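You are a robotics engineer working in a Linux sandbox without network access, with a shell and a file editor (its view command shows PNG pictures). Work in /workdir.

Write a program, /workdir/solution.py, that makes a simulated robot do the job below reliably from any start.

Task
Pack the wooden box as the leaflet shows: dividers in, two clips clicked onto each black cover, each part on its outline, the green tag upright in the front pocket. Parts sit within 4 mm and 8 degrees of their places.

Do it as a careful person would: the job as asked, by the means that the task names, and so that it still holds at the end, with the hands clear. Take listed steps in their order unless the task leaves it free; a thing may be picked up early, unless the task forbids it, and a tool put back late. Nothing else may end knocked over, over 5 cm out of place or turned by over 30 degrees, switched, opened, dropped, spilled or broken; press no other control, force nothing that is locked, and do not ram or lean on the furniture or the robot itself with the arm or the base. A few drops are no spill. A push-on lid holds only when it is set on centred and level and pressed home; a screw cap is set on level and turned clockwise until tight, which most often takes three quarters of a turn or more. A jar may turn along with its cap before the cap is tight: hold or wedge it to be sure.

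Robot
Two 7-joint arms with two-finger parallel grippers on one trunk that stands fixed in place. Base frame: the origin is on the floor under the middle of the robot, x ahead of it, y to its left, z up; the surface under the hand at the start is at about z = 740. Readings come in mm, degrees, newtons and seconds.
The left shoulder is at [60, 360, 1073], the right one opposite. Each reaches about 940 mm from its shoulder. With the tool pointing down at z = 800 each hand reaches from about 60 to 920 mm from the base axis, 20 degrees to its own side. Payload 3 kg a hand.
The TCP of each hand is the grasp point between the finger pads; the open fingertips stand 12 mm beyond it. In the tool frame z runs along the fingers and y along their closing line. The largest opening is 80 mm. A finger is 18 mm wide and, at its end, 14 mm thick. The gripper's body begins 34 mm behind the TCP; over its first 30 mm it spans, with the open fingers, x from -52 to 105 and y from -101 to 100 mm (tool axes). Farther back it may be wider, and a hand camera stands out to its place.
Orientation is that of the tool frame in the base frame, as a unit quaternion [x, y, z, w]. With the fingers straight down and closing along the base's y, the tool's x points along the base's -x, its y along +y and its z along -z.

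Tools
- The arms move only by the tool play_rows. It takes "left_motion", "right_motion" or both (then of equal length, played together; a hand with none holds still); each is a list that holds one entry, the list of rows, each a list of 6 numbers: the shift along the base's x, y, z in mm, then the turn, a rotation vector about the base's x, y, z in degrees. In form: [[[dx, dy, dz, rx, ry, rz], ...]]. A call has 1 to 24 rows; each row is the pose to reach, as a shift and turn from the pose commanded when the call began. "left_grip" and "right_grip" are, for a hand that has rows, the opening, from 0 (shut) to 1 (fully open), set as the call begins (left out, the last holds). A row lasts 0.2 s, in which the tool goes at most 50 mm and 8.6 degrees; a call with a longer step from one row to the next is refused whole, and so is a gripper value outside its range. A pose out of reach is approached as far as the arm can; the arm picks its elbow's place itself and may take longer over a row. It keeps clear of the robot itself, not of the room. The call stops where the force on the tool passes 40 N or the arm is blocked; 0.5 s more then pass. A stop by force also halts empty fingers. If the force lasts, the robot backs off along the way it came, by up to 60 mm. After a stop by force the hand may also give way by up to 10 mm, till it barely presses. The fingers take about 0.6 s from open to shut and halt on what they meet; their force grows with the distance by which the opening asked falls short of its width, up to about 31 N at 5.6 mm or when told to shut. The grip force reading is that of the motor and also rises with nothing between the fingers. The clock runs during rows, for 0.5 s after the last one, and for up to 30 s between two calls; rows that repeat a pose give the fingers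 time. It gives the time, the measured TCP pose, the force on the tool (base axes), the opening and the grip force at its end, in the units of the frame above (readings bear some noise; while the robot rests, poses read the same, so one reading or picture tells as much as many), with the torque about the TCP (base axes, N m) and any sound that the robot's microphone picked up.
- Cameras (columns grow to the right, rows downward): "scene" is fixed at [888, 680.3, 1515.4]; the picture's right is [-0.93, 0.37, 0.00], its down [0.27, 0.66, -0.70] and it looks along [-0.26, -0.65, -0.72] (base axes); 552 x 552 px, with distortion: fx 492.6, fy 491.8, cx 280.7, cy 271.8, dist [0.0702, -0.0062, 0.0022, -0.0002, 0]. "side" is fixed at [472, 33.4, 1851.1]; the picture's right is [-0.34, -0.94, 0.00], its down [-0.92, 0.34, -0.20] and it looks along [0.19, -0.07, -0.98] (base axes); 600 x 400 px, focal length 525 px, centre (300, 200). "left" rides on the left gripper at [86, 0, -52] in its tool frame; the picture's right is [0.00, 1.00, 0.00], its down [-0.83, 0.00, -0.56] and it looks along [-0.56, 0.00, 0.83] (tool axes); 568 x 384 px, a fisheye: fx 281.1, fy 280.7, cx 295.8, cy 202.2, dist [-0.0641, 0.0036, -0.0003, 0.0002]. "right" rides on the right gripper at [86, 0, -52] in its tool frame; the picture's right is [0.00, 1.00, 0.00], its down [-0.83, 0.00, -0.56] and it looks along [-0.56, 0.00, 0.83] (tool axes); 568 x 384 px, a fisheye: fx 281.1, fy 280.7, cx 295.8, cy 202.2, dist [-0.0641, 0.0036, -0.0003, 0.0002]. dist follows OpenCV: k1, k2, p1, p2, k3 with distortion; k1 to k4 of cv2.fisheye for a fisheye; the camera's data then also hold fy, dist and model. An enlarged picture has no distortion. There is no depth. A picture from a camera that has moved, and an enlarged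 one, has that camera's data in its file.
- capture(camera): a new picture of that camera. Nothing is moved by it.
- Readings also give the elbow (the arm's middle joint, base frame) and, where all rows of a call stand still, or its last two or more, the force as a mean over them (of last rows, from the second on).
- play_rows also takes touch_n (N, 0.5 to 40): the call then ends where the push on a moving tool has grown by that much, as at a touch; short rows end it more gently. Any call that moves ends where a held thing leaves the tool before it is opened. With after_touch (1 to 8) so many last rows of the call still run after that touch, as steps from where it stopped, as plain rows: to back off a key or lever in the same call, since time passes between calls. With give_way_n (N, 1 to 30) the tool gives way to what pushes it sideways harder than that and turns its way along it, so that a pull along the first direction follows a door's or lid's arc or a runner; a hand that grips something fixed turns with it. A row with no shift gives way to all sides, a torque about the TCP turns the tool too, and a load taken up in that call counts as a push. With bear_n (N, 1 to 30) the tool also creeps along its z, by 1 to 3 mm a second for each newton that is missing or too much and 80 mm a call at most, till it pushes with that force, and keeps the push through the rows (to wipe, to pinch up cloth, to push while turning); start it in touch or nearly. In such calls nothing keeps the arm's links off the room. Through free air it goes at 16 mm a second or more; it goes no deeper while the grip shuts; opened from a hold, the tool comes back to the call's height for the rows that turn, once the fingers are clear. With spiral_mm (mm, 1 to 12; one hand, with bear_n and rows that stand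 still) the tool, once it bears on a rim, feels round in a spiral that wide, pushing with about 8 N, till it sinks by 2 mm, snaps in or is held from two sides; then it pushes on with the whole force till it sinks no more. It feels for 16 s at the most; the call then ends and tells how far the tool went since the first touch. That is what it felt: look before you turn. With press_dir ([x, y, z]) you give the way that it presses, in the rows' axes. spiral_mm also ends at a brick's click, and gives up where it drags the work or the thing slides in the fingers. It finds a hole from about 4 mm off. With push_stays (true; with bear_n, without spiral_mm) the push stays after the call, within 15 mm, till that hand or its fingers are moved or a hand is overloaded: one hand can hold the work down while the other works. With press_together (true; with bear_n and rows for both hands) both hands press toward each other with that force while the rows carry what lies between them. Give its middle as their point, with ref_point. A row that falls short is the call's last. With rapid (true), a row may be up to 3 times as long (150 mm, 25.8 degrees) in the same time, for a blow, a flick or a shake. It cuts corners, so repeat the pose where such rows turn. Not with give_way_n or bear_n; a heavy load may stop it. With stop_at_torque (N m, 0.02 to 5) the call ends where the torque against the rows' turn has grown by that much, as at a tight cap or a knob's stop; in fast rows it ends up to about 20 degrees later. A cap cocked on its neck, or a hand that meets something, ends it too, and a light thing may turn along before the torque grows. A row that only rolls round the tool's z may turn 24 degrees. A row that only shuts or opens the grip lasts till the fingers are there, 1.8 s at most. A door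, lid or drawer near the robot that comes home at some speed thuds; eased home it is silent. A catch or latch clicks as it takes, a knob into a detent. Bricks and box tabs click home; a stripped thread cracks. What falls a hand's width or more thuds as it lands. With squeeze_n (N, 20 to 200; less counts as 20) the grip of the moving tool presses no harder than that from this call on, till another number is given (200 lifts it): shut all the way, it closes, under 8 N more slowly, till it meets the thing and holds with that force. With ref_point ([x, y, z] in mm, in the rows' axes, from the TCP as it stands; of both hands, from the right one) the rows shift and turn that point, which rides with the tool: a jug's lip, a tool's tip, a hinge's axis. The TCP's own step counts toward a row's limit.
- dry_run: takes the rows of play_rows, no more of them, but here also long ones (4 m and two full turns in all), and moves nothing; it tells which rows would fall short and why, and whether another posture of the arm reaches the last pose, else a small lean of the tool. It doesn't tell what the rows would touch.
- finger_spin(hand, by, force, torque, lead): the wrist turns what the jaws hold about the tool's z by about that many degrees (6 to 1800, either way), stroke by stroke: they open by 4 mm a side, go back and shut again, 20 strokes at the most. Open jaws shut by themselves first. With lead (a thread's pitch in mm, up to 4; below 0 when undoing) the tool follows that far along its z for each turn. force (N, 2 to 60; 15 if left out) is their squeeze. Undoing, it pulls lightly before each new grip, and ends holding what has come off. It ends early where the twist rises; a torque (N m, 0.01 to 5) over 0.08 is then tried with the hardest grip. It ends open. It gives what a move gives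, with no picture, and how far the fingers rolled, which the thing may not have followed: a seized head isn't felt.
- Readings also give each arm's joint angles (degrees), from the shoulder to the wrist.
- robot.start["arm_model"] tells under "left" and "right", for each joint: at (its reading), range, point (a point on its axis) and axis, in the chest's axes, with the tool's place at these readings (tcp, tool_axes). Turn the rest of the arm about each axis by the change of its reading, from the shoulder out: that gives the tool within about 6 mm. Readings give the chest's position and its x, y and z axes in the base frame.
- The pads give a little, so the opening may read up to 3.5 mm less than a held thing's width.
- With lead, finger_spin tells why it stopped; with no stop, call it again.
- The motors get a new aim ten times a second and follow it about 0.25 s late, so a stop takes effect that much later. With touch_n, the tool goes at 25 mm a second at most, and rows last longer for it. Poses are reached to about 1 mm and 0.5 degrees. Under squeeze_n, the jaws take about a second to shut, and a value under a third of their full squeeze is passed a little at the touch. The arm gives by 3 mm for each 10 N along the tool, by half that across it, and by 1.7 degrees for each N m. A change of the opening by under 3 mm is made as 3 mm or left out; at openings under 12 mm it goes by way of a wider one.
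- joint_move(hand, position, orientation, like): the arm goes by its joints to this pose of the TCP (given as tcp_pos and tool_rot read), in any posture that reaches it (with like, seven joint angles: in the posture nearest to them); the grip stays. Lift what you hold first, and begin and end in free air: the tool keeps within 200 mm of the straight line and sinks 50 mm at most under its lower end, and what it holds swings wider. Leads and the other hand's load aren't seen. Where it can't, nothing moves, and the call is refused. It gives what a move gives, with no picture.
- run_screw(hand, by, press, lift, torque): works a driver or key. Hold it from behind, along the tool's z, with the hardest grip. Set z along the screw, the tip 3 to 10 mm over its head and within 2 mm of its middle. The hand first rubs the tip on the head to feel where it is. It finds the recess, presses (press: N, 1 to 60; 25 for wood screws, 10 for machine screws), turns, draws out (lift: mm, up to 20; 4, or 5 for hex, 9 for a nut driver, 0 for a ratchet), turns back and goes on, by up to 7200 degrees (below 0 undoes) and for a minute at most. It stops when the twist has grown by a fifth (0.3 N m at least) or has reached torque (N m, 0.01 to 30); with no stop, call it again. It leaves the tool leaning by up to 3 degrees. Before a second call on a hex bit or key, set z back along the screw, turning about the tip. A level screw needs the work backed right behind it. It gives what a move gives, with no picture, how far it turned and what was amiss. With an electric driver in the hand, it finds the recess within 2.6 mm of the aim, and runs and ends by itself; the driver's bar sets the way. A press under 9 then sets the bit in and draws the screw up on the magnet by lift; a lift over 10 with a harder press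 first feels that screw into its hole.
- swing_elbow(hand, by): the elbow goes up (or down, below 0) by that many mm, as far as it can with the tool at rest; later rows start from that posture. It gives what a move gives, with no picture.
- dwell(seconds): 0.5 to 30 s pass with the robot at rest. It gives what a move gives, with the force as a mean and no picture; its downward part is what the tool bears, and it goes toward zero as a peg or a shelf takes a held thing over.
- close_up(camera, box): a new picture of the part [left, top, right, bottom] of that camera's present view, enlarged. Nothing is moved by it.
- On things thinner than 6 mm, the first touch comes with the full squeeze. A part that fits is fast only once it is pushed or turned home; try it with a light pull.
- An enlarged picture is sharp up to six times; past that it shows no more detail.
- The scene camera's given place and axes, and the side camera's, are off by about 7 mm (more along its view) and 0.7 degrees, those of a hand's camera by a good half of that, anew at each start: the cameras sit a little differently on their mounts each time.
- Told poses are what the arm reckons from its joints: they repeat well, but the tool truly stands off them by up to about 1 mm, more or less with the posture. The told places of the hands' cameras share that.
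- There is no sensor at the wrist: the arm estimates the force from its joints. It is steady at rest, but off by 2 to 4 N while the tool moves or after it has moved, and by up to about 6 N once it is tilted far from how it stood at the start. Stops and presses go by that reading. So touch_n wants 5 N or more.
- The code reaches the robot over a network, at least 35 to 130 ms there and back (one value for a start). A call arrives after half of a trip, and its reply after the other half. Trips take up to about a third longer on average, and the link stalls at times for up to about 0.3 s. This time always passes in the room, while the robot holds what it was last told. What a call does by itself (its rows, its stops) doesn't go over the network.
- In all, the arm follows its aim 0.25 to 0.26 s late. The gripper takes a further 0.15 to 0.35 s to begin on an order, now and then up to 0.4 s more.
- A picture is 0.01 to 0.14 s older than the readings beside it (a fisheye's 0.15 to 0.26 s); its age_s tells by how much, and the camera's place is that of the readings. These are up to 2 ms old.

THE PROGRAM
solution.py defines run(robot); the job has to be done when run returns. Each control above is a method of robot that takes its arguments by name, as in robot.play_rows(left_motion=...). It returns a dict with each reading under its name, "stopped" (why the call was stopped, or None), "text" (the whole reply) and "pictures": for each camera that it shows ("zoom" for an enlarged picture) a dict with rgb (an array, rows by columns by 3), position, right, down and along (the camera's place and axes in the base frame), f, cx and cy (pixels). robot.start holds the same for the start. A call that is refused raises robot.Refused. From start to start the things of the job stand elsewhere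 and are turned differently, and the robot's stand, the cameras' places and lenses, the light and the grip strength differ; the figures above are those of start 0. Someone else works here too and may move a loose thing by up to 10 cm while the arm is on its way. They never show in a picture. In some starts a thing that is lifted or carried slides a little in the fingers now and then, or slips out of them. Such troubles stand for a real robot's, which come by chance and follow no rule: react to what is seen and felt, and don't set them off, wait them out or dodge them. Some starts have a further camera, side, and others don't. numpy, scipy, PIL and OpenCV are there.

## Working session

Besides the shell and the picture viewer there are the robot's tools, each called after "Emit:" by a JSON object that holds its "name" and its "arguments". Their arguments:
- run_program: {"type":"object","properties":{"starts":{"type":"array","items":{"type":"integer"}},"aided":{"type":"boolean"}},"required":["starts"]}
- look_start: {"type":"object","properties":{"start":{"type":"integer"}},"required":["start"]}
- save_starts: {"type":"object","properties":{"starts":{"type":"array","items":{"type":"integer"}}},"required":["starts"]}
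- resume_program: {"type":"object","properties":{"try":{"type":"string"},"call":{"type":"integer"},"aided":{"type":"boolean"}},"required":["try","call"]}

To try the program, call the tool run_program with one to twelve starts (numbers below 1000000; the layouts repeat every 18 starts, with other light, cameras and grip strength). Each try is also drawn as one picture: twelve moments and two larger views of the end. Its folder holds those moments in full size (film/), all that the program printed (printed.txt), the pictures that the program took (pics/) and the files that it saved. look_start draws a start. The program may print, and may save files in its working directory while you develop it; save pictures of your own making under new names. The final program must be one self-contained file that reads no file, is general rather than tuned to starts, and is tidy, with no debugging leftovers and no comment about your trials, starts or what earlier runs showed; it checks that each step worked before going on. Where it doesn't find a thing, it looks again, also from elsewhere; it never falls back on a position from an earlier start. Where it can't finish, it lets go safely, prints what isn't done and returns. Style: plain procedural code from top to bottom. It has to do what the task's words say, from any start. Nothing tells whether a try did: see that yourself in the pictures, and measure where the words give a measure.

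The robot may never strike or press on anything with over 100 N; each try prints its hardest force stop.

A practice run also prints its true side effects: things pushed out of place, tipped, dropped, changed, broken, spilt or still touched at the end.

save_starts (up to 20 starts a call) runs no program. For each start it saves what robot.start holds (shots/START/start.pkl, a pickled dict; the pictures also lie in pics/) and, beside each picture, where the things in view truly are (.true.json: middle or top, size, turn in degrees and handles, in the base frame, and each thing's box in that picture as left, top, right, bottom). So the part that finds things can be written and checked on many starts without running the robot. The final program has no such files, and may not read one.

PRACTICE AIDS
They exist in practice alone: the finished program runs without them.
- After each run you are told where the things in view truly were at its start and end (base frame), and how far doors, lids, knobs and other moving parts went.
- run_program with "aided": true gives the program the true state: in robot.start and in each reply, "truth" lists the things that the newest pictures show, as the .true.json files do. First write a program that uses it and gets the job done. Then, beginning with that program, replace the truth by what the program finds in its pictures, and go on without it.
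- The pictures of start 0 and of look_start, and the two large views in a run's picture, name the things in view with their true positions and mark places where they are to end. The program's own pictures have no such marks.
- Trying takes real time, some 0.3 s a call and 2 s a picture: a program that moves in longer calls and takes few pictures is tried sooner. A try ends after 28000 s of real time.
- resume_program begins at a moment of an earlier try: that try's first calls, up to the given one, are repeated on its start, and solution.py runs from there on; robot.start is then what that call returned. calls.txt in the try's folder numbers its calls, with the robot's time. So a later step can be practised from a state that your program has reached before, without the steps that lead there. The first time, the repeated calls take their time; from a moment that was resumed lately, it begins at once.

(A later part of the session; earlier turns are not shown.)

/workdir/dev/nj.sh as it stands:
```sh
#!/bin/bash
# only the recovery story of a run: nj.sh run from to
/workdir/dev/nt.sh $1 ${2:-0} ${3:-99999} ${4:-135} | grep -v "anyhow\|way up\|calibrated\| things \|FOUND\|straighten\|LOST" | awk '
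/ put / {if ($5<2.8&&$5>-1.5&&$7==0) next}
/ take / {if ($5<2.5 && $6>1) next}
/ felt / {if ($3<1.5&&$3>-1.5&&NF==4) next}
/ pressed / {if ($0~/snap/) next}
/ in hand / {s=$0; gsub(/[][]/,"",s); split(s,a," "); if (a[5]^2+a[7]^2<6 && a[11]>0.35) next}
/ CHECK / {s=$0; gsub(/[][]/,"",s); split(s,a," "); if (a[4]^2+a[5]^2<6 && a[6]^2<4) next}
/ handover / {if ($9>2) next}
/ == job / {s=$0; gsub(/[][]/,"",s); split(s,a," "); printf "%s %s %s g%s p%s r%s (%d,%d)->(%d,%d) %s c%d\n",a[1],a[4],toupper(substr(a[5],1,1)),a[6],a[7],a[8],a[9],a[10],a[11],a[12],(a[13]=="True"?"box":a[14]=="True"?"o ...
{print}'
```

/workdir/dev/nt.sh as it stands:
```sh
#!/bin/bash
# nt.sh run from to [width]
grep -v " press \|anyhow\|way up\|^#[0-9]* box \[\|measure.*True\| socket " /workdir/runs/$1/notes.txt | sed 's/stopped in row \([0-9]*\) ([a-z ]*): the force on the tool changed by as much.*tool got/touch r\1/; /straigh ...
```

Emit:
{"name": "run_program", "arguments": {"starts": [156,157,158,159,160,161,162,163,164,165,166,167]}}

```text
start 156: the program ran to its end; ended at 1348 s after 749 calls; force stops 0; side effects: none; picture: runs/027_start156/film.png
truly, at the start (base frame, mm): wooden set box middle [642.0, 7.0, 769.0], turned -87.0 degrees; long divider middle [695.0, 230.0, 769.0], turned 0.0 degrees; short divider middle [695.0, 320.0, 769.0], turned 0.0 degrees; short divider middle [695.0, 275.0, 769.0], turned 0.0 degrees; black trim cover middle [521.0, -244.0, 747.0], turned -63.0 degrees; grey pull cup middle [826.0, -275.0, 755.0], turned 13.0 degrees; silver switch bezel middle [878.0, -406.0, 748.0], turned -121.0 degrees; black trim cover middle [665.0, -227.0, 747.0], turned -126.0 degrees; grey pull cup middle [725.0, -328.0, 755.0], turned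 100.0 degrees; silver switch bezel middle [580.0, -458.0, 748.0], turned -60.0 degrees; green lot tag middle [785.0, 405.0, 778.0], turned -90.0 degrees; white cover clip middle [422.0, 311.0, 752.0], turned -70.0 degrees; white cover clip middle [480.0, 347.0, 752.0], turned -83.0 degrees; white cover clip middle [687.0, 417.0, 752.0], turned -108.0 degrees; white cover clip middle [600.0, 388.0, 752.0], turned -95.0 degrees; blue stock tote middle [670.0, -600.0, 777.0], turned -90.0 degrees
truly, at the end (base frame, mm): wooden set box middle [644.0, 7.0, 769.0], turned -87.0 degrees; long divider middle [648.0, 7.0, 773.0], turned -87.0 degrees; short divider middle [646.0, 56.0, 773.0], turned 3.0 degrees; short divider middle [652.0, -41.0, 773.0], turned 3.0 degrees; black trim cover middle [586.0, 99.0, 757.0], turned -87.0 degrees; grey pull cup middle [704.0, 11.0, 765.0], turned -87.0 degrees; silver switch bezel middle [709.0, -84.0, 758.0], turned -86.0 degrees; black trim cover middle [697.0, 106.0, 757.0], turned 93.0 degrees; grey pull cup middle [593.0, 4.0, 765.0], turned 93.0 degrees; silver switch bezel middle [599.0, -91.0, 758.0], turned 92.0 degrees; green lot tag middle [532.0, -85.0, 792.0], turned 93.0 degrees; white cover clip middle [673.0, 104.0, 771.0], turned -97.0 degrees; white cover clip middle [562.0, 97.0, 771.0], turned -107.0 degrees; white cover clip middle [721.0, 107.0, 771.0], turned -146.0 degrees; white cover clip middle [610.0, 100.0, 771.0], turned -26.0 degrees; blue stock tote middle [670.0, 600.0, 777.0], turned -90.0 degrees
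The box is packed.

start 157: the program ran to its end; ended at 1874 s after 935 calls; force stops 0; side effects: none; picture: runs/027_start157/film.png
truly, at the start (base frame, mm): wooden set box middle [664.0, -85.0, 769.0], turned -97.0 degrees; long divider middle [695.0, 130.0, 769.0], turned 0.0 degrees; short divider middle [695.0, 220.0, 769.0], turned 0.0 degrees; short divider middle [695.0, 175.0, 769.0], turned 0.0 degrees; black trim cover middle [572.0, -320.0, 747.0], turned -99.0 degrees; grey pull cup middle [677.0, -442.0, 755.0], turned -97.0 degrees; silver switch bezel middle [438.0, -457.0, 748.0], turned -101.0 degrees; black trim cover middle [709.0, -332.0, 747.0], turned -101.0 degrees; grey pull cup middle [817.0, -401.0, 755.0], turned 89.0 degrees; silver switch bezel middle [808.0, -509.0, 748.0], turned 65.0 degrees; green lot tag middle [785.0, 305.0, 778.0], turned -90.0 degrees; white cover clip middle [546.0, 178.0, 752.0], turned -50.0 degrees; white cover clip middle [660.0, 345.0, 752.0], turned 6.0 degrees; white cover clip middle [578.0, 334.0, 752.0], turned -96.0 degrees; white cover clip middle [643.0, 287.0, 752.0], turned -72.0 degrees
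truly, at the end (base frame, mm): wooden set box middle [664.0, -85.0, 769.0], turned -97.0 degrees; long divider middle [669.0, -86.0, 773.0], turned -97.0 degrees; short divider middle [675.0, -38.0, 773.0], turned -7.0 degrees; short divider middle [662.0, -134.0, 773.0], turned -7.0 degrees; black trim cover middle [624.0, 17.0, 757.0], turned 83.0 degrees; grey pull cup middle [614.0, -79.0, 765.0], turned -97.0 degrees; silver switch bezel middle [713.0, -186.0, 758.0], turned -96.0 degrees; black trim cover middle [732.0, 3.0, 757.0], turned -97.0 degrees; grey pull cup middle [723.0, -91.0, 765.0], turned 83.0 degrees; silver switch bezel middle [603.0, -176.0, 758.0], turned 84.0 degrees; green lot tag middle [538.0, -155.0, 792.0], turned 83.0 degrees; white cover clip middle [601.0, 20.0, 771.0], turned -119.0 degrees; white cover clip middle [709.0, 6.0, 771.0], turned -91.0 degrees; white cover clip middle [756.0, 0.0, 771.0], turned -173.0 degrees; white cover clip middle [648.0, 14.0, 771.0], turned 149.0 degrees; blue stock tote middle [670.0, 500.0, 777.0], turned -90.0 degrees
The box is packed.

start 158: the program ran to its end; ended at 1003 s after 571 calls; force stops 0; side effects: none; picture: runs/027_start158/film.png
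truly, at the start (base frame, mm): wooden set box middle [678.0, 86.0, 769.0], turned -94.0 degrees; long divider middle [695.0, 330.0, 769.0], turned 0.0 degrees; short divider middle [695.0, 420.0, 769.0], turned 0.0 degrees; short divider middle [695.0, 375.0, 769.0], turned 0.0 degrees; black trim cover middle [529.0, -155.0, 747.0], turned -99.0 degrees; grey pull cup middle [473.0, 93.0, 755.0], turned 21.0 degrees; silver switch bezel middle [567.0, -257.0, 748.0], turned -60.0 degrees; black trim cover middle [742.0, -141.0, 747.0], turned -94.0 degrees; grey pull cup middle [897.0, -232.0, 755.0], turned -54.0 degrees; silver switch bezel middle [735.0, -225.0, 748.0], turned -119.0 degrees; green lot tag middle [785.0, 505.0, 778.0], turned -90.0 degrees; white cover clip middle [525.0, 448.0, 752.0], turned -118.0 degrees; white cover clip middle [531.0, 408.0, 752.0], turned -99.0 degrees; white cover clip middle [690.0, 521.0, 752.0], turned -91.0 degrees; white cover clip middle [734.0, 515.0, 752.0], turned -73.0 degrees; blue stock tote middle [670.0, -500.0, 777.0], turned -90.0 degrees
truly, at the end (base frame, mm): wooden set box middle [678.0, 87.0, 769.0], turned -94.0 degrees; long divider middle [682.0, 87.0, 773.0], turned -94.0 degrees; short divider middle [678.0, 39.0, 773.0], turned -4.0 degrees; short divider middle [686.0, 135.0, 773.0], turned -4.0 degrees; black trim cover middle [632.0, 186.0, 757.0], turned -93.0 degrees; grey pull cup middle [627.0, 91.0, 765.0], turned 86.0 degrees; silver switch bezel middle [620.0, -4.0, 758.0], turned -94.0 degrees; black trim cover middle [742.0, 179.0, 757.0], turned 86.0 degrees; grey pull cup middle [737.0, 83.0, 765.0], turned -94.0 degrees; silver switch bezel middle [731.0, -11.0, 758.0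], turned -94.0 degrees; green lot tag middle [554.0, 11.0, 792.0], turned -95.0 degrees; white cover clip middle [656.0, 185.0, 771.0], turned -152.0 degrees; white cover clip middle [608.0, 187.0, 771.0], turned -46.0 degrees; white cover clip middle [718.0, 181.0, 771.0], turned -82.0 degrees; white cover clip middle [766.0, 178.0, 771.0], turned 68.0 degrees; blue stock tote middle [670.0, -500.0, 777.0], turned -90.0 degrees
The box is packed.

start 159: the program ran to its end; ended at 1224 s after 679 calls; force stops 0; side effects: none; picture: runs/027_start159/film.png
truly, at the start (base frame, mm): wooden set box middle [653.0, -61.0, 769.0], turned 6.0 degrees; long divider middle [695.0, 130.0, 769.0], turned 0.0 degrees; short divider middle [695.0, 220.0, 769.0], turned 0.0 degrees; short divider middle [695.0, 175.0, 769.0], turned 0.0 degrees; black trim cover middle [593.0, -312.0, 747.0], turned -88.0 degrees; grey pull cup middle [475.0, -333.0, 755.0], turned -70.0 degrees; silver switch bezel middle [613.0, -468.0, 748.0], turned 177.0 degrees; black trim cover middle [800.0, -284.0, 747.0], turned -101.0 degrees; grey pull cup middle [868.0, -384.0, 755.0], turned 126.0 degrees; silver switch bezel middle [720.0, -475.0, 748.0], turned -94.0 degrees; green lot tag middle [785.0, 305.0, 778.0], turned -90.0 degrees; white cover clip middle [535.0, 237.0, 752.0], turned -126.0 degrees; white cover clip middle [689.0, 332.0, 752.0], turned -80.0 degrees; white cover clip middle [608.0, 324.0, 752.0], turned -67.0 degrees; white cover clip middle [699.0, 291.0, 752.0], turned -86.0 degrees; blue stock tote middle [670.0, -700.0, 777.0], turned -90.0 degrees
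truly, at the end (base frame, mm): wooden set box middle [656.0, -61.0, 769.0], turned 6.0 degrees; long divider middle [656.0, -56.0, 773.0], turned -174.0 degrees; short divider middle [608.0, -62.0, 773.0], turned -84.0 degrees; short divider middle [704.0, -52.0, 773.0], turned -84.0 degrees; black trim cover middle [566.0, -121.0, 757.0], turned 6.0 degrees; grey pull cup middle [662.0, -111.0, 765.0], turned 6.0 degrees; silver switch bezel middle [758.0, -100.0, 758.0], turned -173.0 degrees; black trim cover middle [553.0, -11.0, 757.0], turned 7.0 degrees; grey pull cup middle [650.0, -2.0, 765.0], turned -174.0 degrees; silver switch bezel middle [747.0, 9.0, 758.0], turned -174.0 degrees; green lot tag middle [753.0, -169.0, 792.0], turned -174.0 degrees; white cover clip middle [569.0, -145.0, 771.0], turned 134.0 degrees; white cover clip middle [550.0, 13.0, 771.0], turned -170.0 degrees; white cover clip middle [564.0, -97.0, 771.0], turned -26.0 degrees; white cover clip middle [556.0, -35.0, 771.0], turned -145.0 degrees; blue stock tote middle [670.0, 500.0, 777.0], turned -90.0 degrees
The box is packed.

start 160: the program ran to its end; ended at 989 s after 595 calls; force stops 0; side effects: none; picture: runs/027_start160/film.png
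truly, at the start (base frame, mm): wooden set box middle [669.0, -213.0, 769.0], turned -97.0 degrees; long divider middle [695.0, 30.0, 769.0], turned 0.0 degrees; short divider middle [695.0, 120.0, 769.0], turned 0.0 degrees; short divider middle [695.0, 75.0, 769.0], turned 0.0 degrees; black trim cover middle [607.0, -442.0, 747.0], turned -72.0 degrees; grey pull cup middle [821.0, -495.0, 755.0], turned 91.0 degrees; silver switch bezel middle [438.0, -434.0, 748.0], turned 41.0 degrees; black trim cover middle [736.0, -431.0, 747.0], turned -91.0 degrees; grey pull cup middle [581.0, -609.0, 755.0], turned -54.0 degrees; silver switch bezel middle [798.0, -606.0, 748.0], turned -137.0 degrees; green lot tag middle [785.0, 205.0, 778.0], turned -90.0 degrees; white cover clip middle [421.0, 166.0, 752.0], turned -1.0 degrees; white cover clip middle [562.0, 148.0, 752.0], turned 95.0 degrees; white cover clip middle [639.0, 240.0, 752.0], turned -95.0 degrees; white cover clip middle [725.0, 182.0, 752.0], turned -11.0 degrees
truly, at the end (base frame, mm): wooden set box middle [669.0, -213.0, 769.0], turned -97.0 degrees; long divider middle [673.0, -214.0, 773.0], turned 83.0 degrees; short divider middle [667.0, -262.0, 773.0], turned -8.0 degrees; short divider middle [680.0, -166.0, 773.0], turned -7.0 degrees; black trim cover middle [631.0, -112.0, 757.0], turned -98.0 degrees; grey pull cup middle [728.0, -221.0, 765.0], turned 83.0 degrees; silver switch bezel middle [716.0, -316.0, 758.0], turned 82.0 degrees; black trim cover middle [738.0, -126.0, 757.0], turned -98.0 degrees; grey pull cup middle [619.0, -206.0, 765.0], turned -97.0 degrees; silver switch bezel middle [607.0, -301.0, 758.0], turned -97.0 degrees; green lot tag middle [541.0,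 -281.0, 792.0], turned -97.0 degrees; white cover clip middle [607.0, -108.0, 771.0], turned -33.0 degrees; white cover clip middle [655.0, -115.0, 771.0], turned -84.0 degrees; white cover clip middle [714.0, -123.0, 771.0], turned 173.0 degrees; white cover clip middle [762.0, -129.0, 771.0], turned 148.0 degrees; blue stock tote middle [670.0, 400.0, 777.0], turned -90.0 degrees
The box is packed.

start 161: the program ran to its end; ended at 1020 s after 578 calls; force stops 0; side effects: none; picture: runs/027_start161/film.png
truly, at the start (base frame, mm): wooden set box middle [585.0, -242.0, 769.0], turned -2.0 degrees; long divider middle [695.0, 30.0, 769.0], turned 0.0 degrees; short divider middle [695.0, 120.0, 769.0], turned 0.0 degrees; short divider middle [695.0, 75.0, 769.0], turned 0.0 degrees; black trim cover middle [604.0, -418.0, 747.0], turned -95.0 degrees; grey pull cup middle [473.0, -517.0, 755.0], turned 54.0 degrees; silver switch bezel middle [520.0, -653.0, 748.0], turned -9.0 degrees; black trim cover middle [759.0, -439.0, 747.0], turned -97.0 degrees; grey pull cup middle [647.0, -506.0, 755.0], turned -91.0 degrees; silver switch bezel middle [731.0, -623.0, 748.0], turned -15.0 degrees; green lot tag middle [785.0, 205.0, 778.0], turned -90.0 degrees; white cover clip middle [508.0, 131.0, 752.0], turned -78.0 degrees; white cover clip middle [536.0, 191.0, 752.0], turned 156.0 degrees; white cover clip middle [584.0, 195.0, 752.0], turned -80.0 degrees; white cover clip middle [687.0, 207.0, 752.0], turned -60.0 degrees
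truly, at the end (base frame, mm): wooden set box middle [585.0, -242.0, 769.0], turned -2.0 degrees; long divider middle [585.0, -238.0, 773.0], turned -2.0 degrees; short divider middle [633.0, -240.0, 773.0], turned 88.0 degrees; short divider middle [537.0, -236.0, 773.0], turned 88.0 degrees; black trim cover middle [490.0, -179.0, 757.0], turned -2.0 degrees; grey pull cup middle [584.0, -292.0, 765.0], turned 178.0 degrees; silver switch bezel middle [679.0, -298.0, 758.0], turned -3.0 degrees; black trim cover middle [486.0, -290.0, 757.0], turned -2.0 degrees; grey pull cup middle [588.0, -183.0, 765.0], turned -2.0 degrees; silver switch bezel middle [684.0, -186.0, 758.0], turned -1.0 degrees; green lot tag middle [666.0, -364.0, 792.0], turned 178.0 degrees; white cover clip middle [485.0, -314.0, 771.0], turned -38.0 degrees; white cover clip middle [487.0, -266.0, 771.0], turned 45.0 degrees; white cover clip middle [489.0, -203.0, 771.0], turned -85.0 degrees; white cover clip middle [491.0, -155.0, 771.0], turned -164.0 degrees; blue stock tote middle [670.0, 400.0, 777.0], turned -90.0 degrees
The box is packed.

start 162: the program ran to its end; ended at 1007 s after 608 calls; force stops 0; side effects: none; picture: runs/027_start162/film.png
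truly, at the start (base frame, mm): wooden set box middle [710.0, -9.0, 769.0], turned -93.0 degrees; long divider middle [695.0, 230.0, 769.0], turned 0.0 degrees; short divider middle [695.0, 320.0, 769.0], turned 0.0 degrees; short divider middle [695.0, 275.0, 769.0], turned 0.0 degrees; black trim cover middle [482.0, -122.0, 747.0], turned -90.0 degrees; grey pull cup middle [470.0, -296.0, 755.0], turned -59.0 degrees; silver switch bezel middle [611.0, -426.0, 748.0], turned -13.0 degrees; black trim cover middle [715.0, -237.0, 747.0], turned -71.0 degrees; grey pull cup middle [871.0, -305.0, 755.0], turned 40.0 degrees; silver switch bezel middle [737.0, -361.0, 748.0], turned 96.0 degrees; green lot tag middle [785.0, 405.0, 778.0], turned -90.0 degrees; white cover clip middle [473.0, 286.0, 752.0], turned -77.0 degrees; white cover clip middle [645.0, 444.0, 752.0], turned -63.0 degrees; white cover clip middle [665.0, 386.0, 752.0], turned -92.0 degrees; white cover clip middle [727.0, 401.0, 752.0], turned 171.0 degrees
truly, at the end (base frame, mm): wooden set box middle [710.0, -9.0, 769.0], turned -93.0 degrees; long divider middle [715.0, -9.0, 773.0], turned -93.0 degrees; short divider middle [717.0, 39.0, 773.0], turned -3.0 degrees; short divider middle [713.0, -57.0, 773.0], turned -3.0 degrees; black trim cover middle [664.0, 90.0, 757.0], turned -93.0 degrees; grey pull cup middle [659.0, -6.0, 765.0], turned -93.0 degrees; silver switch bezel middle [767.0, -108.0, 758.0], turned 87.0 degrees; black trim cover middle [773.0, 85.0, 757.0], turned 87.0 degrees; grey pull cup middle [770.0, -12.0, 765.0], turned 87.0 degrees; silver switch bezel middle [657.0, -102.0, 758.0], turned 87.0 degrees; green lot tag middle [588.0, -89.0, 792.0],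 turned -93.0 degrees; white cover clip middle [640.0, 91.0, 771.0], turned -108.0 degrees; white cover clip middle [749.0, 86.0, 771.0], turned -163.0 degrees; white cover clip middle [688.0, 89.0, 771.0], turned -29.0 degrees; white cover clip middle [797.0, 84.0, 771.0], turned -48.0 degrees; blue stock tote middle [670.0, 600.0, 777.0], turned -90.0 degrees
The box is packed.

start 163: the program ran to its end; ended at 916 s after 551 calls; force stops 0; side effects: none; picture: runs/027_start163/film.png
truly, at the start (base frame, mm): wooden set box middle [612.0, 18.0, 769.0], turned -28.0 degrees; long divider middle [695.0, 230.0, 769.0], turned 0.0 degrees; short divider middle [695.0, 320.0, 769.0], turned 0.0 degrees; short divider middle [695.0, 275.0, 769.0], turned 0.0 degrees; black trim cover middle [586.0, -234.0, 747.0], turned -96.0 degrees; grey pull cup middle [615.0, -317.0, 755.0], turned -91.0 degrees; silver switch bezel middle [647.0, -421.0, 748.0], turned -175.0 degrees; black trim cover middle [754.0, -252.0, 747.0], turned -95.0 degrees; grey pull cup middle [488.0, -337.0, 755.0], turned 47.0 degrees; silver switch bezel middle [805.0, -327.0, 748.0], turned -92.0 degrees; green lot tag middle [785.0, 405.0, 778.0], turned -90.0 degrees; white cover clip middle [461.0, 294.0, 752.0], turned -88.0 degrees; white cover clip middle [536.0, 381.0, 752.0], turned -85.0 degrees; white cover clip middle [666.0, 391.0, 752.0], turned -49.0 degrees; white cover clip middle [706.0, 435.0, 752.0], turned -90.0 degrees; blue stock tote middle [670.0, -600.0, 777.0], turned -90.0 degrees
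truly, at the end (base frame, mm): wooden set box middle [612.0, 19.0, 769.0], turned -28.0 degrees; long divider middle [615.0, 23.0, 773.0], turned -28.0 degrees; short divider middle [572.0, 46.0, 773.0], turned -118.0 degrees; short divider middle [657.0, 0.0, 773.0], turned -118.0 degrees; black trim cover middle [554.0, 118.0, 757.0], turned -28.0 degrees; grey pull cup middle [641.0, 72.0, 765.0], turned -29.0 degrees; silver switch bezel middle [725.0, 26.0, 758.0], turned -28.0 degrees; black trim cover middle [504.0, 21.0, 757.0], turned -28.0 degrees; grey pull cup middle [588.0, -25.0, 765.0], turned -28.0 degrees; silver switch bezel middle [673.0, -71.0, 758.0], turned -28.0 degrees; green lot tag middle [631.0, -124.0, 792.0], turned 152.0 degrees; white cover clip middle [516.0, 42.0, 771.0], turned 142.0 degrees; white cover clip middle [493.0, 0.0, 771.0], turned 150.0 degrees; white cover clip middle [542.0, 97.0, 771.0], turned -54.0 degrees; white cover clip middle [565.0, 139.0, 771.0], turned 157.0 degrees; blue stock tote middle [670.0, 600.0, 777.0], turned -90.0 degrees
The box is packed.

start 164: the program ran to its end; ended at 984 s after 597 calls; force stops 0; side effects: none; picture: runs/027_start164/film.png
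truly, at the start (base frame, mm): wooden set box middle [657.0, 57.0, 769.0], turned 176.0 degrees; long divider middle [695.0, 230.0, 769.0], turned 0.0 degrees; short divider middle [695.0, 320.0, 769.0], turned 0.0 degrees; short divider middle [695.0, 275.0, 769.0], turned 0.0 degrees; black trim cover middle [572.0, -237.0, 747.0], turned -72.0 degrees; grey pull cup middle [606.0, -356.0, 755.0], turned -109.0 degrees; silver switch bezel middle [404.0, -42.0, 748.0], turned 8.0 degrees; black trim cover middle [713.0, -159.0, 747.0], turned -59.0 degrees; grey pull cup middle [648.0, -456.0, 755.0], turned 102.0 degrees; silver switch bezel middle [890.0, -405.0, 748.0], turned -147.0 degrees; green lot tag middle [785.0, 405.0, 778.0], turned -90.0 degrees; white cover clip middle [467.0, 342.0, 752.0], turned 176.0 degrees; white cover clip middle [561.0, 395.0, 752.0], turned -10.0 degrees; white cover clip middle [603.0, 416.0, 752.0], turned -77.0 degrees; white cover clip middle [671.0, 422.0, 752.0], turned -173.0 degrees; blue stock tote middle [670.0, 600.0, 777.0], turned -90.0 degrees
truly, at the end (base frame, mm): wooden set box middle [656.0, 57.0, 769.0], turned 175.0 degrees; long divider middle [655.0, 52.0, 773.0], turned -5.0 degrees; short divider middle [703.0, 48.0, 773.0], turned -94.0 degrees; short divider middle [608.0, 56.0, 773.0], turned -95.0 degrees; black trim cover middle [754.0, 101.0, 757.0], turned -5.0 degrees; grey pull cup middle [660.0, 107.0, 765.0], turned -5.0 degrees; silver switch bezel middle [563.0, 116.0, 758.0], turned 176.0 degrees; black trim cover middle [746.0, -9.0, 757.0], turned -5.0 degrees; grey pull cup middle [649.0, -3.0, 765.0], turned 176.0 degrees; silver switch bezel middle [555.0, 6.0, 758.0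], turned -5.0 degrees; green lot tag middle [580.0, 181.0, 792.0], turned 176.0 degrees; white cover clip middle [744.0, -33.0, 771.0], turned 68.0 degrees; white cover clip middle [756.0, 125.0, 771.0], turned -135.0 degrees; white cover clip middle [752.0, 78.0, 771.0], turned 117.0 degrees; white cover clip middle [748.0, 15.0, 771.0], turned 128.0 degrees; blue stock tote middle [670.0, -600.0, 777.0], turned -90.0 degrees
The box is packed.

start 165: the program ran to its end; ended at 1306 s after 678 calls; force stops 0; side effects: none; picture: runs/027_start165/film.png
truly, at the start (base frame, mm): wooden set box middle [734.0, -43.0, 769.0], turned 87.0 degrees; long divider middle [745.0, 180.0, 769.0], turned 0.0 degrees; short divider middle [745.0, 270.0, 769.0], turned 0.0 degrees; short divider middle [745.0, 225.0, 769.0], turned 0.0 degrees; black trim cover middle [581.0, -285.0, 747.0], turned -60.0 degrees; grey pull cup middle [932.0, -339.0, 755.0], turned 0.0 degrees; silver switch bezel middle [556.0, -480.0, 748.0], turned 48.0 degrees; black trim cover middle [712.0, -265.0, 747.0], turned -89.0 degrees; grey pull cup middle [722.0, -359.0, 755.0], turned -103.0 degrees; silver switch bezel middle [791.0, -447.0, 748.0], turned -90.0 degrees; green lot tag middle [835.0, 355.0, 778.0], turned -90.0 degrees; white cover clip middle [700.0, 398.0, 752.0], turned -107.0 degrees; white cover clip middle [549.0, 363.0, 752.0], turned -78.0 degrees; white cover clip middle [659.0, 363.0, 752.0], turned -94.0 degrees; white cover clip middle [745.0, 333.0, 752.0], turned -108.0 degrees
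truly, at the end (base frame, mm): wooden set box middle [734.0, -43.0, 769.0], turned 87.0 degrees; long divider middle [729.0, -43.0, 773.0], turned -93.0 degrees; short divider middle [727.0, -91.0, 773.0], turned -3.0 degrees; short divider middle [732.0, 5.0, 773.0], turned -3.0 degrees; black trim cover middle [776.0, -142.0, 757.0], turned -93.0 degrees; grey pull cup middle [674.0, -40.0, 765.0], turned -94.0 degrees; silver switch bezel middle [790.0, 50.0, 758.0], turned 86.0 degrees; black trim cover middle [667.0, -135.0, 757.0], turned -94.0 degrees; grey pull cup middle [785.0, -46.0, 765.0], turned -93.0 degrees; silver switch bezel middle [680.0, 56.0, 758.0], turned -93.0 degrees; green lot tag middle [857.0, 35.0, 792.0], turned -94.0 degrees; white cover clip middle [643.0, -133.0, 771.0], turned 148.0 degrees; white cover clip middle [800.0, -143.0, 771.0], turned -118.0 degrees; white cover clip middle [753.0, -140.0, 771.0], turned -62.0 degrees; white cover clip middle [691.0, -137.0, 771.0], turned -164.0 degrees; blue stock tote middle [720.0, 550.0, 777.0], turned -90.0 degrees
The box is packed.

start 166: the program ran to its end; ended at 932 s after 581 calls; force stops 0; side effects: none; picture: runs/027_start166/film.png
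truly, at the start (base frame, mm): wooden set box middle [636.0, 103.0, 769.0], turned -13.0 degrees; long divider middle [695.0, 330.0, 769.0], turned 0.0 degrees; short divider middle [695.0, 420.0, 769.0], turned 0.0 degrees; short divider middle [695.0, 375.0, 769.0], turned 0.0 degrees; black trim cover middle [567.0, -125.0, 747.0], turned -83.0 degrees; grey pull cup middle [473.0, -277.0, 755.0], turned 63.0 degrees; silver switch bezel middle [640.0, -251.0, 748.0], turned 25.0 degrees; black trim cover middle [737.0, -115.0, 747.0], turned -80.0 degrees; grey pull cup middle [415.0, -124.0, 755.0], turned -38.0 degrees; silver switch bezel middle [865.0, -220.0, 748.0], turned 157.0 degrees; green lot tag middle [785.0, 505.0, 778.0], turned -90.0 degrees; white cover clip middle [532.0, 383.0, 752.0], turned 15.0 degrees; white cover clip middle [548.0, 432.0, 752.0], turned -79.0 degrees; white cover clip middle [625.0, 552.0, 752.0], turned 164.0 degrees; white cover clip middle [718.0, 508.0, 752.0], turned -25.0 degrees; blue stock tote middle [670.0, -500.0, 777.0], turned -90.0 degrees
truly, at the end (base frame, mm): wooden set box middle [636.0, 103.0, 769.0], turned -13.0 degrees; long divider middle [637.0, 107.0, 773.0], turned -13.0 degrees; short divider middle [684.0, 96.0, 773.0], turned -103.0 degrees; short divider middle [590.0, 117.0, 773.0], turned -103.0 degrees; black trim cover middle [530.0, 77.0, 757.0], turned -13.0 degrees; grey pull cup middle [625.0, 53.0, 765.0], turned 167.0 degrees; silver switch bezel middle [718.0, 32.0, 758.0], turned 167.0 degrees; black trim cover middle [556.0, 183.0, 757.0], turned -12.0 degrees; grey pull cup middle [650.0, 161.0, 765.0], turned -13.0 degrees; silver switch bezel middle [745.0, 138.0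, 758.0], turned -13.0 degrees; green lot tag middle [691.0, -31.0, 792.0], turned 167.0 degrees; white cover clip middle [524.0, 54.0, 771.0], turned 1.0 degrees; white cover clip middle [535.0, 101.0, 771.0], turned 166.0 degrees; white cover clip middle [550.0, 160.0, 771.0], turned -15.0 degrees; white cover clip middle [561.0, 207.0, 771.0], turned -139.0 degrees; blue stock tote middle [670.0, -500.0, 777.0], turned -90.0 degrees
The box is packed.

start 167: the program ran to its end; ended at 971 s after 610 calls; force stops 0; side effects: none; picture: runs/027_start167/film.png
truly, at the start (base frame, mm): wooden set box middle [670.0, 88.0, 769.0], turned -96.0 degrees; long divider middle [695.0, 330.0, 769.0], turned 0.0 degrees; short divider middle [695.0, 420.0, 769.0], turned 0.0 degrees; short divider middle [695.0, 375.0, 769.0], turned 0.0 degrees; black trim cover middle [556.0, -161.0, 747.0], turned -114.0 degrees; grey pull cup middle [504.0, -273.0, 755.0], turned 22.0 degrees; silver switch bezel middle [435.0, -133.0, 748.0], turned -62.0 degrees; black trim cover middle [797.0, -133.0, 747.0], turned 97.0 degrees; grey pull cup middle [795.0, -220.0, 755.0], turned -95.0 degrees; silver switch bezel middle [688.0, -358.0, 748.0], turned 124.0 degrees; green lot tag middle [785.0, 505.0, 778.0], turned -90.0 degrees; white cover clip middle [533.0, 502.0, 752.0], turned -90.0 degrees; white cover clip middle [516.0, 429.0, 752.0], turned -124.0 degrees; white cover clip middle [602.0, 503.0, 752.0], turned -82.0 degrees; white cover clip middle [620.0, 549.0, 752.0], turned 127.0 degrees
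truly, at the end (base frame, mm): wooden set box middle [669.0, 88.0, 769.0], turned -96.0 degrees; long divider middle [674.0, 88.0, 773.0], turned -96.0 degrees; short divider middle [669.0, 40.0, 773.0], turned -6.0 degrees; short divider middle [679.0, 136.0, 773.0], turned -6.0 degrees; black trim cover middle [630.0, 188.0, 757.0], turned -96.0 degrees; grey pull cup middle [620.0, 94.0, 765.0], turned 84.0 degrees; silver switch bezel middle [608.0, -1.0, 758.0], turned -96.0 degrees; black trim cover middle [739.0, 177.0, 757.0], turned -96.0 degrees; grey pull cup middle [729.0, 82.0, 765.0], turned -96.0 degrees; silver switch bezel middle [719.0, -13.0, 758.0], turned -97.0 degrees; green lot tag middle [543.0, 16.0, 792.0], turned -96.0 degrees; white cover clip middle [653.0, 185.0, 771.0], turned -127.0 degrees; white cover clip middle [606.0, 191.0, 771.0], turned 157.0 degrees; white cover clip middle [716.0, 179.0, 771.0], turned -22.0 degrees; white cover clip middle [763.0, 174.0, 771.0], turned 25.0 degrees; blue stock tote middle [670.0, -500.0, 777.0], turned -90.0 degrees
The box is packed.
```

```bash
cd /workdir; ls runs/027_start156 | grep -v "^o0\|^state"; cat runs/027_start156/printed.txt | head; cat dev/an.sh; ls dev; grep -l "truly, at the end" -r runs/027_start156 2>/dev/null | head
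```

```text
calls.txt
film
film.png
fits.pkl
lens.pkl
log.pkl
notes.txt
pics
printed.txt
solution.py
The box is packed.
#!/bin/bash
# anomalies of a batch
for d in /workdir/runs/$1*; do echo "== $(basename $d) $(grep -c '== job' $d/notes.txt) jobs; $(tail -1 $d/printed.txt | cut -c1-100)"
awk '
/LOST|False$|FALLEN|RIGHT/ {print substr($0,1,110); next}
/ things / {n++; if(n>1) print $1,"things",gsub(/\(/,"("); next}
/ put / {if ($5>2.8||$5<-1.5) print; next}
/ take / {if ($5>=2.5) print; next}
/ felt / {if ($3>1.5||$3<-1.5) print; next}
/ pressed / {if ($0!~/snap/) print; next}
/ in hand / {s=$0; gsub(/[][]/,"",s); split(s,a," "); if (a[5]^2+a[7]^2>4 || a[11]<0.4) print; next}
/ CHECK / {s=$0; gsub(/[][]/,"",s); split(s,a," "); if (a[4]^2+a[5]^2>5) print; next}
/ box / {s=$0; gsub(/[][]/,"",s); split(s,a," "); if (a[3]^2+a[4]^2>4||a[6]<0.55) print; next}
/ stop / {if ($0!~/changed by as much|left the tool/) print substr($0,1,200)}
' $d/notes.txt | head -${2:-14}; done
an.sh
arms.py
ba.py
base.py
build.py
cal.pkl
d.py
devtail.py
e1.py
ed.py
el.py
el2.py
exp_head.py
geo.py
h.py
lay.py
lg.py
logio.py
m.png
m2.png
mont.py
nj.sh
nt.sh
rec.py
rul.py
t.py
t1.py
t10.py
t11.py
t12.py
t13.py
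t14.py
t15.py
t16.py
t2.py
t20.py
t21.py
t22.py
t23.py
t24.py
t25.py
t3.py
t4.py
t5.py
t6.py
t7.py
t8.py
t9.py
top.py
x1.py
x2.py
x3.py
x4.py
x5.py
x6.py
```

```bash
cd /workdir && for s in 156 157 159 165; do echo "== $s"; sh dev/nj.sh 027_start$s 40 1000 150 | grep -v "box c[0-9]$\|box c[0-9][0-9]$"; grep -c LOST runs/027_start$s/notes.txt; done
```

```text
== 156
#47 things
#269 CHECK cover [-1.3 -2.8 0.0] 0.03
#269 CHECK cover [-1.3 -2.8 0.0] 0.03
#299 stop left stopped in row 7 (left hand): the held thing left the tool; the commanded pose is now the measured one [689.8 391.3 842.8] for [713.1 8
#372 stop left stopped in row 19 (left hand): the held thing left the tool; the commanded pose is now the measured one [753.7 139.9 844.9] for [764.3 
#390 clip L g124 p0 r0 (815,135)->(514,235) aside c152
#424 clip R g1 p0 r0 (515,235)->(520,246) over c73
#520 CHECK cover [-2.4 -2.2 -0.0] -0.13
#520 CHECK cover [-2.4 -2.2 -0.0] -0.13
#541 CHECK cover [2.3 -0.9 0.0] -0.14
#576 take cup right 0.03 0.00 1.80
#671 CHECK bezel [-1.1 2.2 0.0] 0.81
#692 put tag left 6.00 6.50 0
#695 put tag left 5.80 5.20 1.50
#699 put tag left 6.20 0.10 -1.50
#702 put tag left 5.90 6.00 3
#706 put tag left 6.10 3.50 -3
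#709 in hand tag [-1.1 0.5 6.5 -0.3 -0.2 -0.5] 0.44 0.95 6.69
2
== 157
#46 things
#56 stop left stopped in row 1 (left hand): the held thing left the tool; the commanded pose is now the measured one [696.9 130.1 818.6] for [670.2 -8
#206 CHECK cover [-4.0 -0.0 0.0] -0.38
#206 CHECK cover [-4.0 -0.0 0.0] -0.38
#281 measure clip [-1.0 -0.1 0.0] 0.01 1.00 False
#362 stop left stopped in row 4 (left hand): the held thing left the tool; the commanded pose is now the measured one [579.6 334.2 823.5] for [749.6 -
#429 clip L g170 p0 r0 (577,352)->(590,308) aside c156
#466 clip L g1 p0 r0 (590,311)->(520,195) over c62
#477 stop left stopped in row 24 (left hand): the held thing left the tool; the commanded pose is now the measured one [530.5 241.7 950.3] for [530.4 
#545 things
#556 clip L g1 p0 r0 (395,443)->(520,194) over c86
#566 take clip left -0.09 0.00 0.40
#580 stop left None [317.5 395.8 910.9] for [315.7 396.3 868.0]
#587 clip L g103 p-8 r0 (357,409)->(474,224) aside c187
#625 clip R g1 p0 r0 (481,224)->(520,153) over c63
#655 stop left stopped in row 15 (left hand): the held thing left the tool; the commanded pose is now the measured one [519.6 151.6 955.0] for [520.0 
#673 clip R g1 p0 r0 (410,76)->(480,33) over c62
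4
== 159
#47 things
#65 put long left 25.00 2.80 0
#73 put long left 5.00 4.00 0
#206 take cover right 7.90 0.00 1.30
#546 tag L g0 p0 r0 (784,305)->(621,130) aside c47
#593 in hand tag [-0.5 0.4 -0.2 -0.2 -0.2 -0.2] 0.33 0.89 1.45
#602 in hand tag [-0.1 -0.3 -0.2 -0.2 -0.0 0.2] 0.34 0.93 1.84
#617 put tag right 13.90 1.60 0
#621 put tag right 14.00 2.60 1.50
#625 put tag right 0.20 1.60 -1.50
0
== 165
#47 things
#130 measure cover [0.0 0.0 0.0] 0.00 1.00 False
#197 clip L g0 p0 r0 (548,361)->(560,277) aside c53
#272 clip L g0 p0 r0 (658,361)->(560,197) aside c52
#353 CHECK cover [0.3 2.6 0.0] -0.30
#366 in hand clip [-0.0 0.1 0.1 0.0 -0.0 -0.0] 0.33 0.33 2.69
#486 cup R g3 p31 r0 (931,-339)->(680,-282) aside c139
#496 in hand cup [0.8 -1.2 1.3 1.6 -0.0 -1.0] 0.32 0.46 4.62
#501 put cup right 5.31 4.60 0
#545 bezel R g0 p0 r0 (554,-480)->(560,-283) aside c58
#656 CHECK cover [0.5 2.4 -0.0] -0.40
0
```

```bash
cd /workdir && cat > dev/chk.py <<'E'
# lines: start box(x y yaw) | cover cup bezel cover cup bezel tag (x y z yaw each) | clips (x y z)
import sys,numpy as np
for l in sys.stdin:
    if not l.strip(): continue
    a,b,c=l.split('|'); s,bx,by,yaw=map(float,a.split()); P=np.array(b.split(),float).reshape(7,4); C=np.array(c.split(),float).reshape(4,3)
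    best=None
    for y in yaw+np.linspace(-.5,.5,5):
        r=np.radians(y); R=np.array([[np.cos(r),-np.sin(r)],[np.sin(r),np.cos(r)]]); Q=(P[:,:2]-[bx,by])@R-[0,4.5]
        G=np.array([(x,np.sign(q[1])*55) for x,q in zip((-96,0,96)*2,Q)]+[(85,-122.5)]); e=np.linalg.norm(Q-G,axis=1)
        if y==yaw: mid=e
        best=e if best is None else np.maximum(best,e)
    turn=np.abs((P[:,3]-yaw+90)%180-90); z=np.abs(P[:,2]-[757,765,758,757,765,758,792]).max()
    soc=[p[:2]+k*24*np.array([-np.sin(np.radians(p[3])),np.cos(np.radians(p[3]))]) for p in P[[0,3]] for k in(-1,1)]
    ce=np.linalg.norm(C[:,None,:2]-np.array(soc),axis=2).min(0).max()
    print(int(s),'parts off %.1f (worst with rounding %.1f) tag %.1f turn %d z %d clips %.1f z %d'%(mid[:6].max(),best[:6].max(),mid[6],turn.max(),z,ce,np.abs(C[:,2]-771).max()),mid.round(1))
E
python dev/chk.py <<'E'
156 644 7 -87|586 99 757 -87 704 11 765 -87 709 -84 758 -86 697 106 757 93 593 4 765 93 599 -91 758 92 532 -85 792 93|673 104 771 562 97 771 721 107 771 610 100 771
157 664 -85 -97|624 17 757 83 614 -79 765 -97 713 -186 758 -96 732 3 757 -97 723 -91 765 83 603 -176 758 84 538 -155 792 83|601 20 771 709 6 771 756 0 771 648 14 771
158 678 87 -94|632 186 757 -93 627 91 765 86 620 -4 758 -94 742 179 757 86 737 83 765 -94 731 -11 758 -94 554 11 792 -95|656 185 771 608 187 771 718 181 771 766 178 771
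159 656 -61 6|566 -121 757 6 662 -111 765 6 758 -100 758 -173 553 -11 757 7 650 -2 765 -174 747 9 758 -174 753 -169 792 -174|569 -145 771 550 13 771 564 -97 771 556 -35 771
160 669 -213 -97|631 -112 757 -98 728 -221 765 83 716 -316 758 82 738 -126 757 -98 619 -206 765 -97 607 -301 758 -97 541 -281 792 -97|607 -108 771 655 -115 771 714 -123 771 762 -129 771
161 585 -242 -2|490 -179 757 -2 584 -292 765 178 679 -298 758 -3 486 -290 757 -2 588 -183 765 -2 684 -186 758 -1 666 -364 792 178|485 -314 771 487 -266 771 489 -203 771 491 -155 771
162 710 -9 -93|664 90 757 -93 659 -6 765 -93 767 -108 758 87 773 85 757 87 770 -12 765 87 657 -102 758 87 588 -89 792 -93|640 91 771 749 86 771 688 89 771 797 84 771
163 612 19 -28|554 118 757 -28 641 72 765 -29 725 26 758 -28 504 21 757 -28 588 -25 765 -28 673 -71 758 -28 631 -124 792 152|516 42 771 493 0 771 542 97 771 565 139 771
164 656 57 175|754 101 757 -5 660 107 765 -5 563 116 758 176 746 -9 757 -5 649 -3 765 176 555 6 758 -5 580 181 792 176|744 -33 771 756 125 771 752 78 771 748 15 771
165 734 -43 87|776 -142 757 -93 674 -40 765 -94 790 50 758 86 667 -135 757 -94 785 -46 765 -93 680 56 758 -93 857 35 792 -94|643 -133 771 800 -143 771 753 -140 771 691 -137 771
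166 636 103 -13|530 77 757 -13 625 53 765 167 718 32 758 167 556 183 757 -12 650 161 765 -13 745 138 758 -13 691 -31 792 167|524 54 771 535 101 771 550 160 771 561 207 771
167 669 88 -96|630 188 757 -96 620 94 765 84 608 -1 758 -96 739 177 757 -96 729 82 765 -96 719 -13 758 -97 543 16 792 -96|653 185 771 606 191 771 716 179 771 763 174 771
E
```

```text
156 parts off 2.8 (worst with rounding 3.8) tag 1.7 turn 1 z 0 clips 0.7 z 0 [2.8 1.1 1.8 1.4 0.7 0.7 1.7]
157 parts off 2.8 (worst with rounding 3.6) tag 1.5 turn 1 z 0 clips 0.8 z 0 [1.7 0.2 2.2 2.8 1.3 2.  1.5]
158 parts off 2.3 (worst with rounding 3.3) tag 0.7 turn 1 z 0 clips 0.7 z 0 [2.3 0.8 1.6 2.1 0.4 1.9 0.7]
159 parts off 1.9 (worst with rounding 2.6) tag 0.5 turn 1 z 0 clips 0.5 z 0 [0.3 0.8 1.7 1.6 0.3 1.9 0.5]
160 parts off 2.0 (worst with rounding 2.6) tag 2.1 turn 1 z 0 clips 0.7 z 0 [0.6 0.8 0.6 2.  0.9 1.1 2.1]
161 parts off 2.2 (worst with rounding 3.1) tag 1.1 turn 1 z 0 clips 0.2 z 0 [1.2 0.9 2.2 1.6 1.  1.  1.1]
162 parts off 2.6 (worst with rounding 3.5) tag 1.3 turn 0 z 0 clips 0.3 z 0 [0.8 0.7 2.6 1.9 0.6 2.5 1.3]
163 parts off 1.8 (worst with rounding 2.5) tag 1.3 turn 1 z 0 clips 0.8 z 0 [1.8 1.2 0.6 1.6 0.7 0.3 1.3]
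164 parts off 2.9 (worst with rounding 3.8) tag 1.9 turn 1 z 0 clips 0.9 z 0 [2.9 0.5 1.8 1.7 2.  0.2 1.9]
165 parts off 3.4 (worst with rounding 4.4) tag 1.0 turn 1 z 0 clips 1.2 z 0 [3.4 0.6 0.6 2.7 0.7 0.4 1. ]
166 parts off 2.5 (worst with rounding 3.3) tag 1.3 turn 1 z 0 clips 1.1 z 0 [2.  0.9 0.3 0.5 0.6 2.5 1.3]
167 parts off 1.4 (worst with rounding 2.3) tag 0.3 turn 1 z 0 clips 1.0 z 0 [1.4 1.4 1.4 0.8 0.9 1.1 0.3]
```

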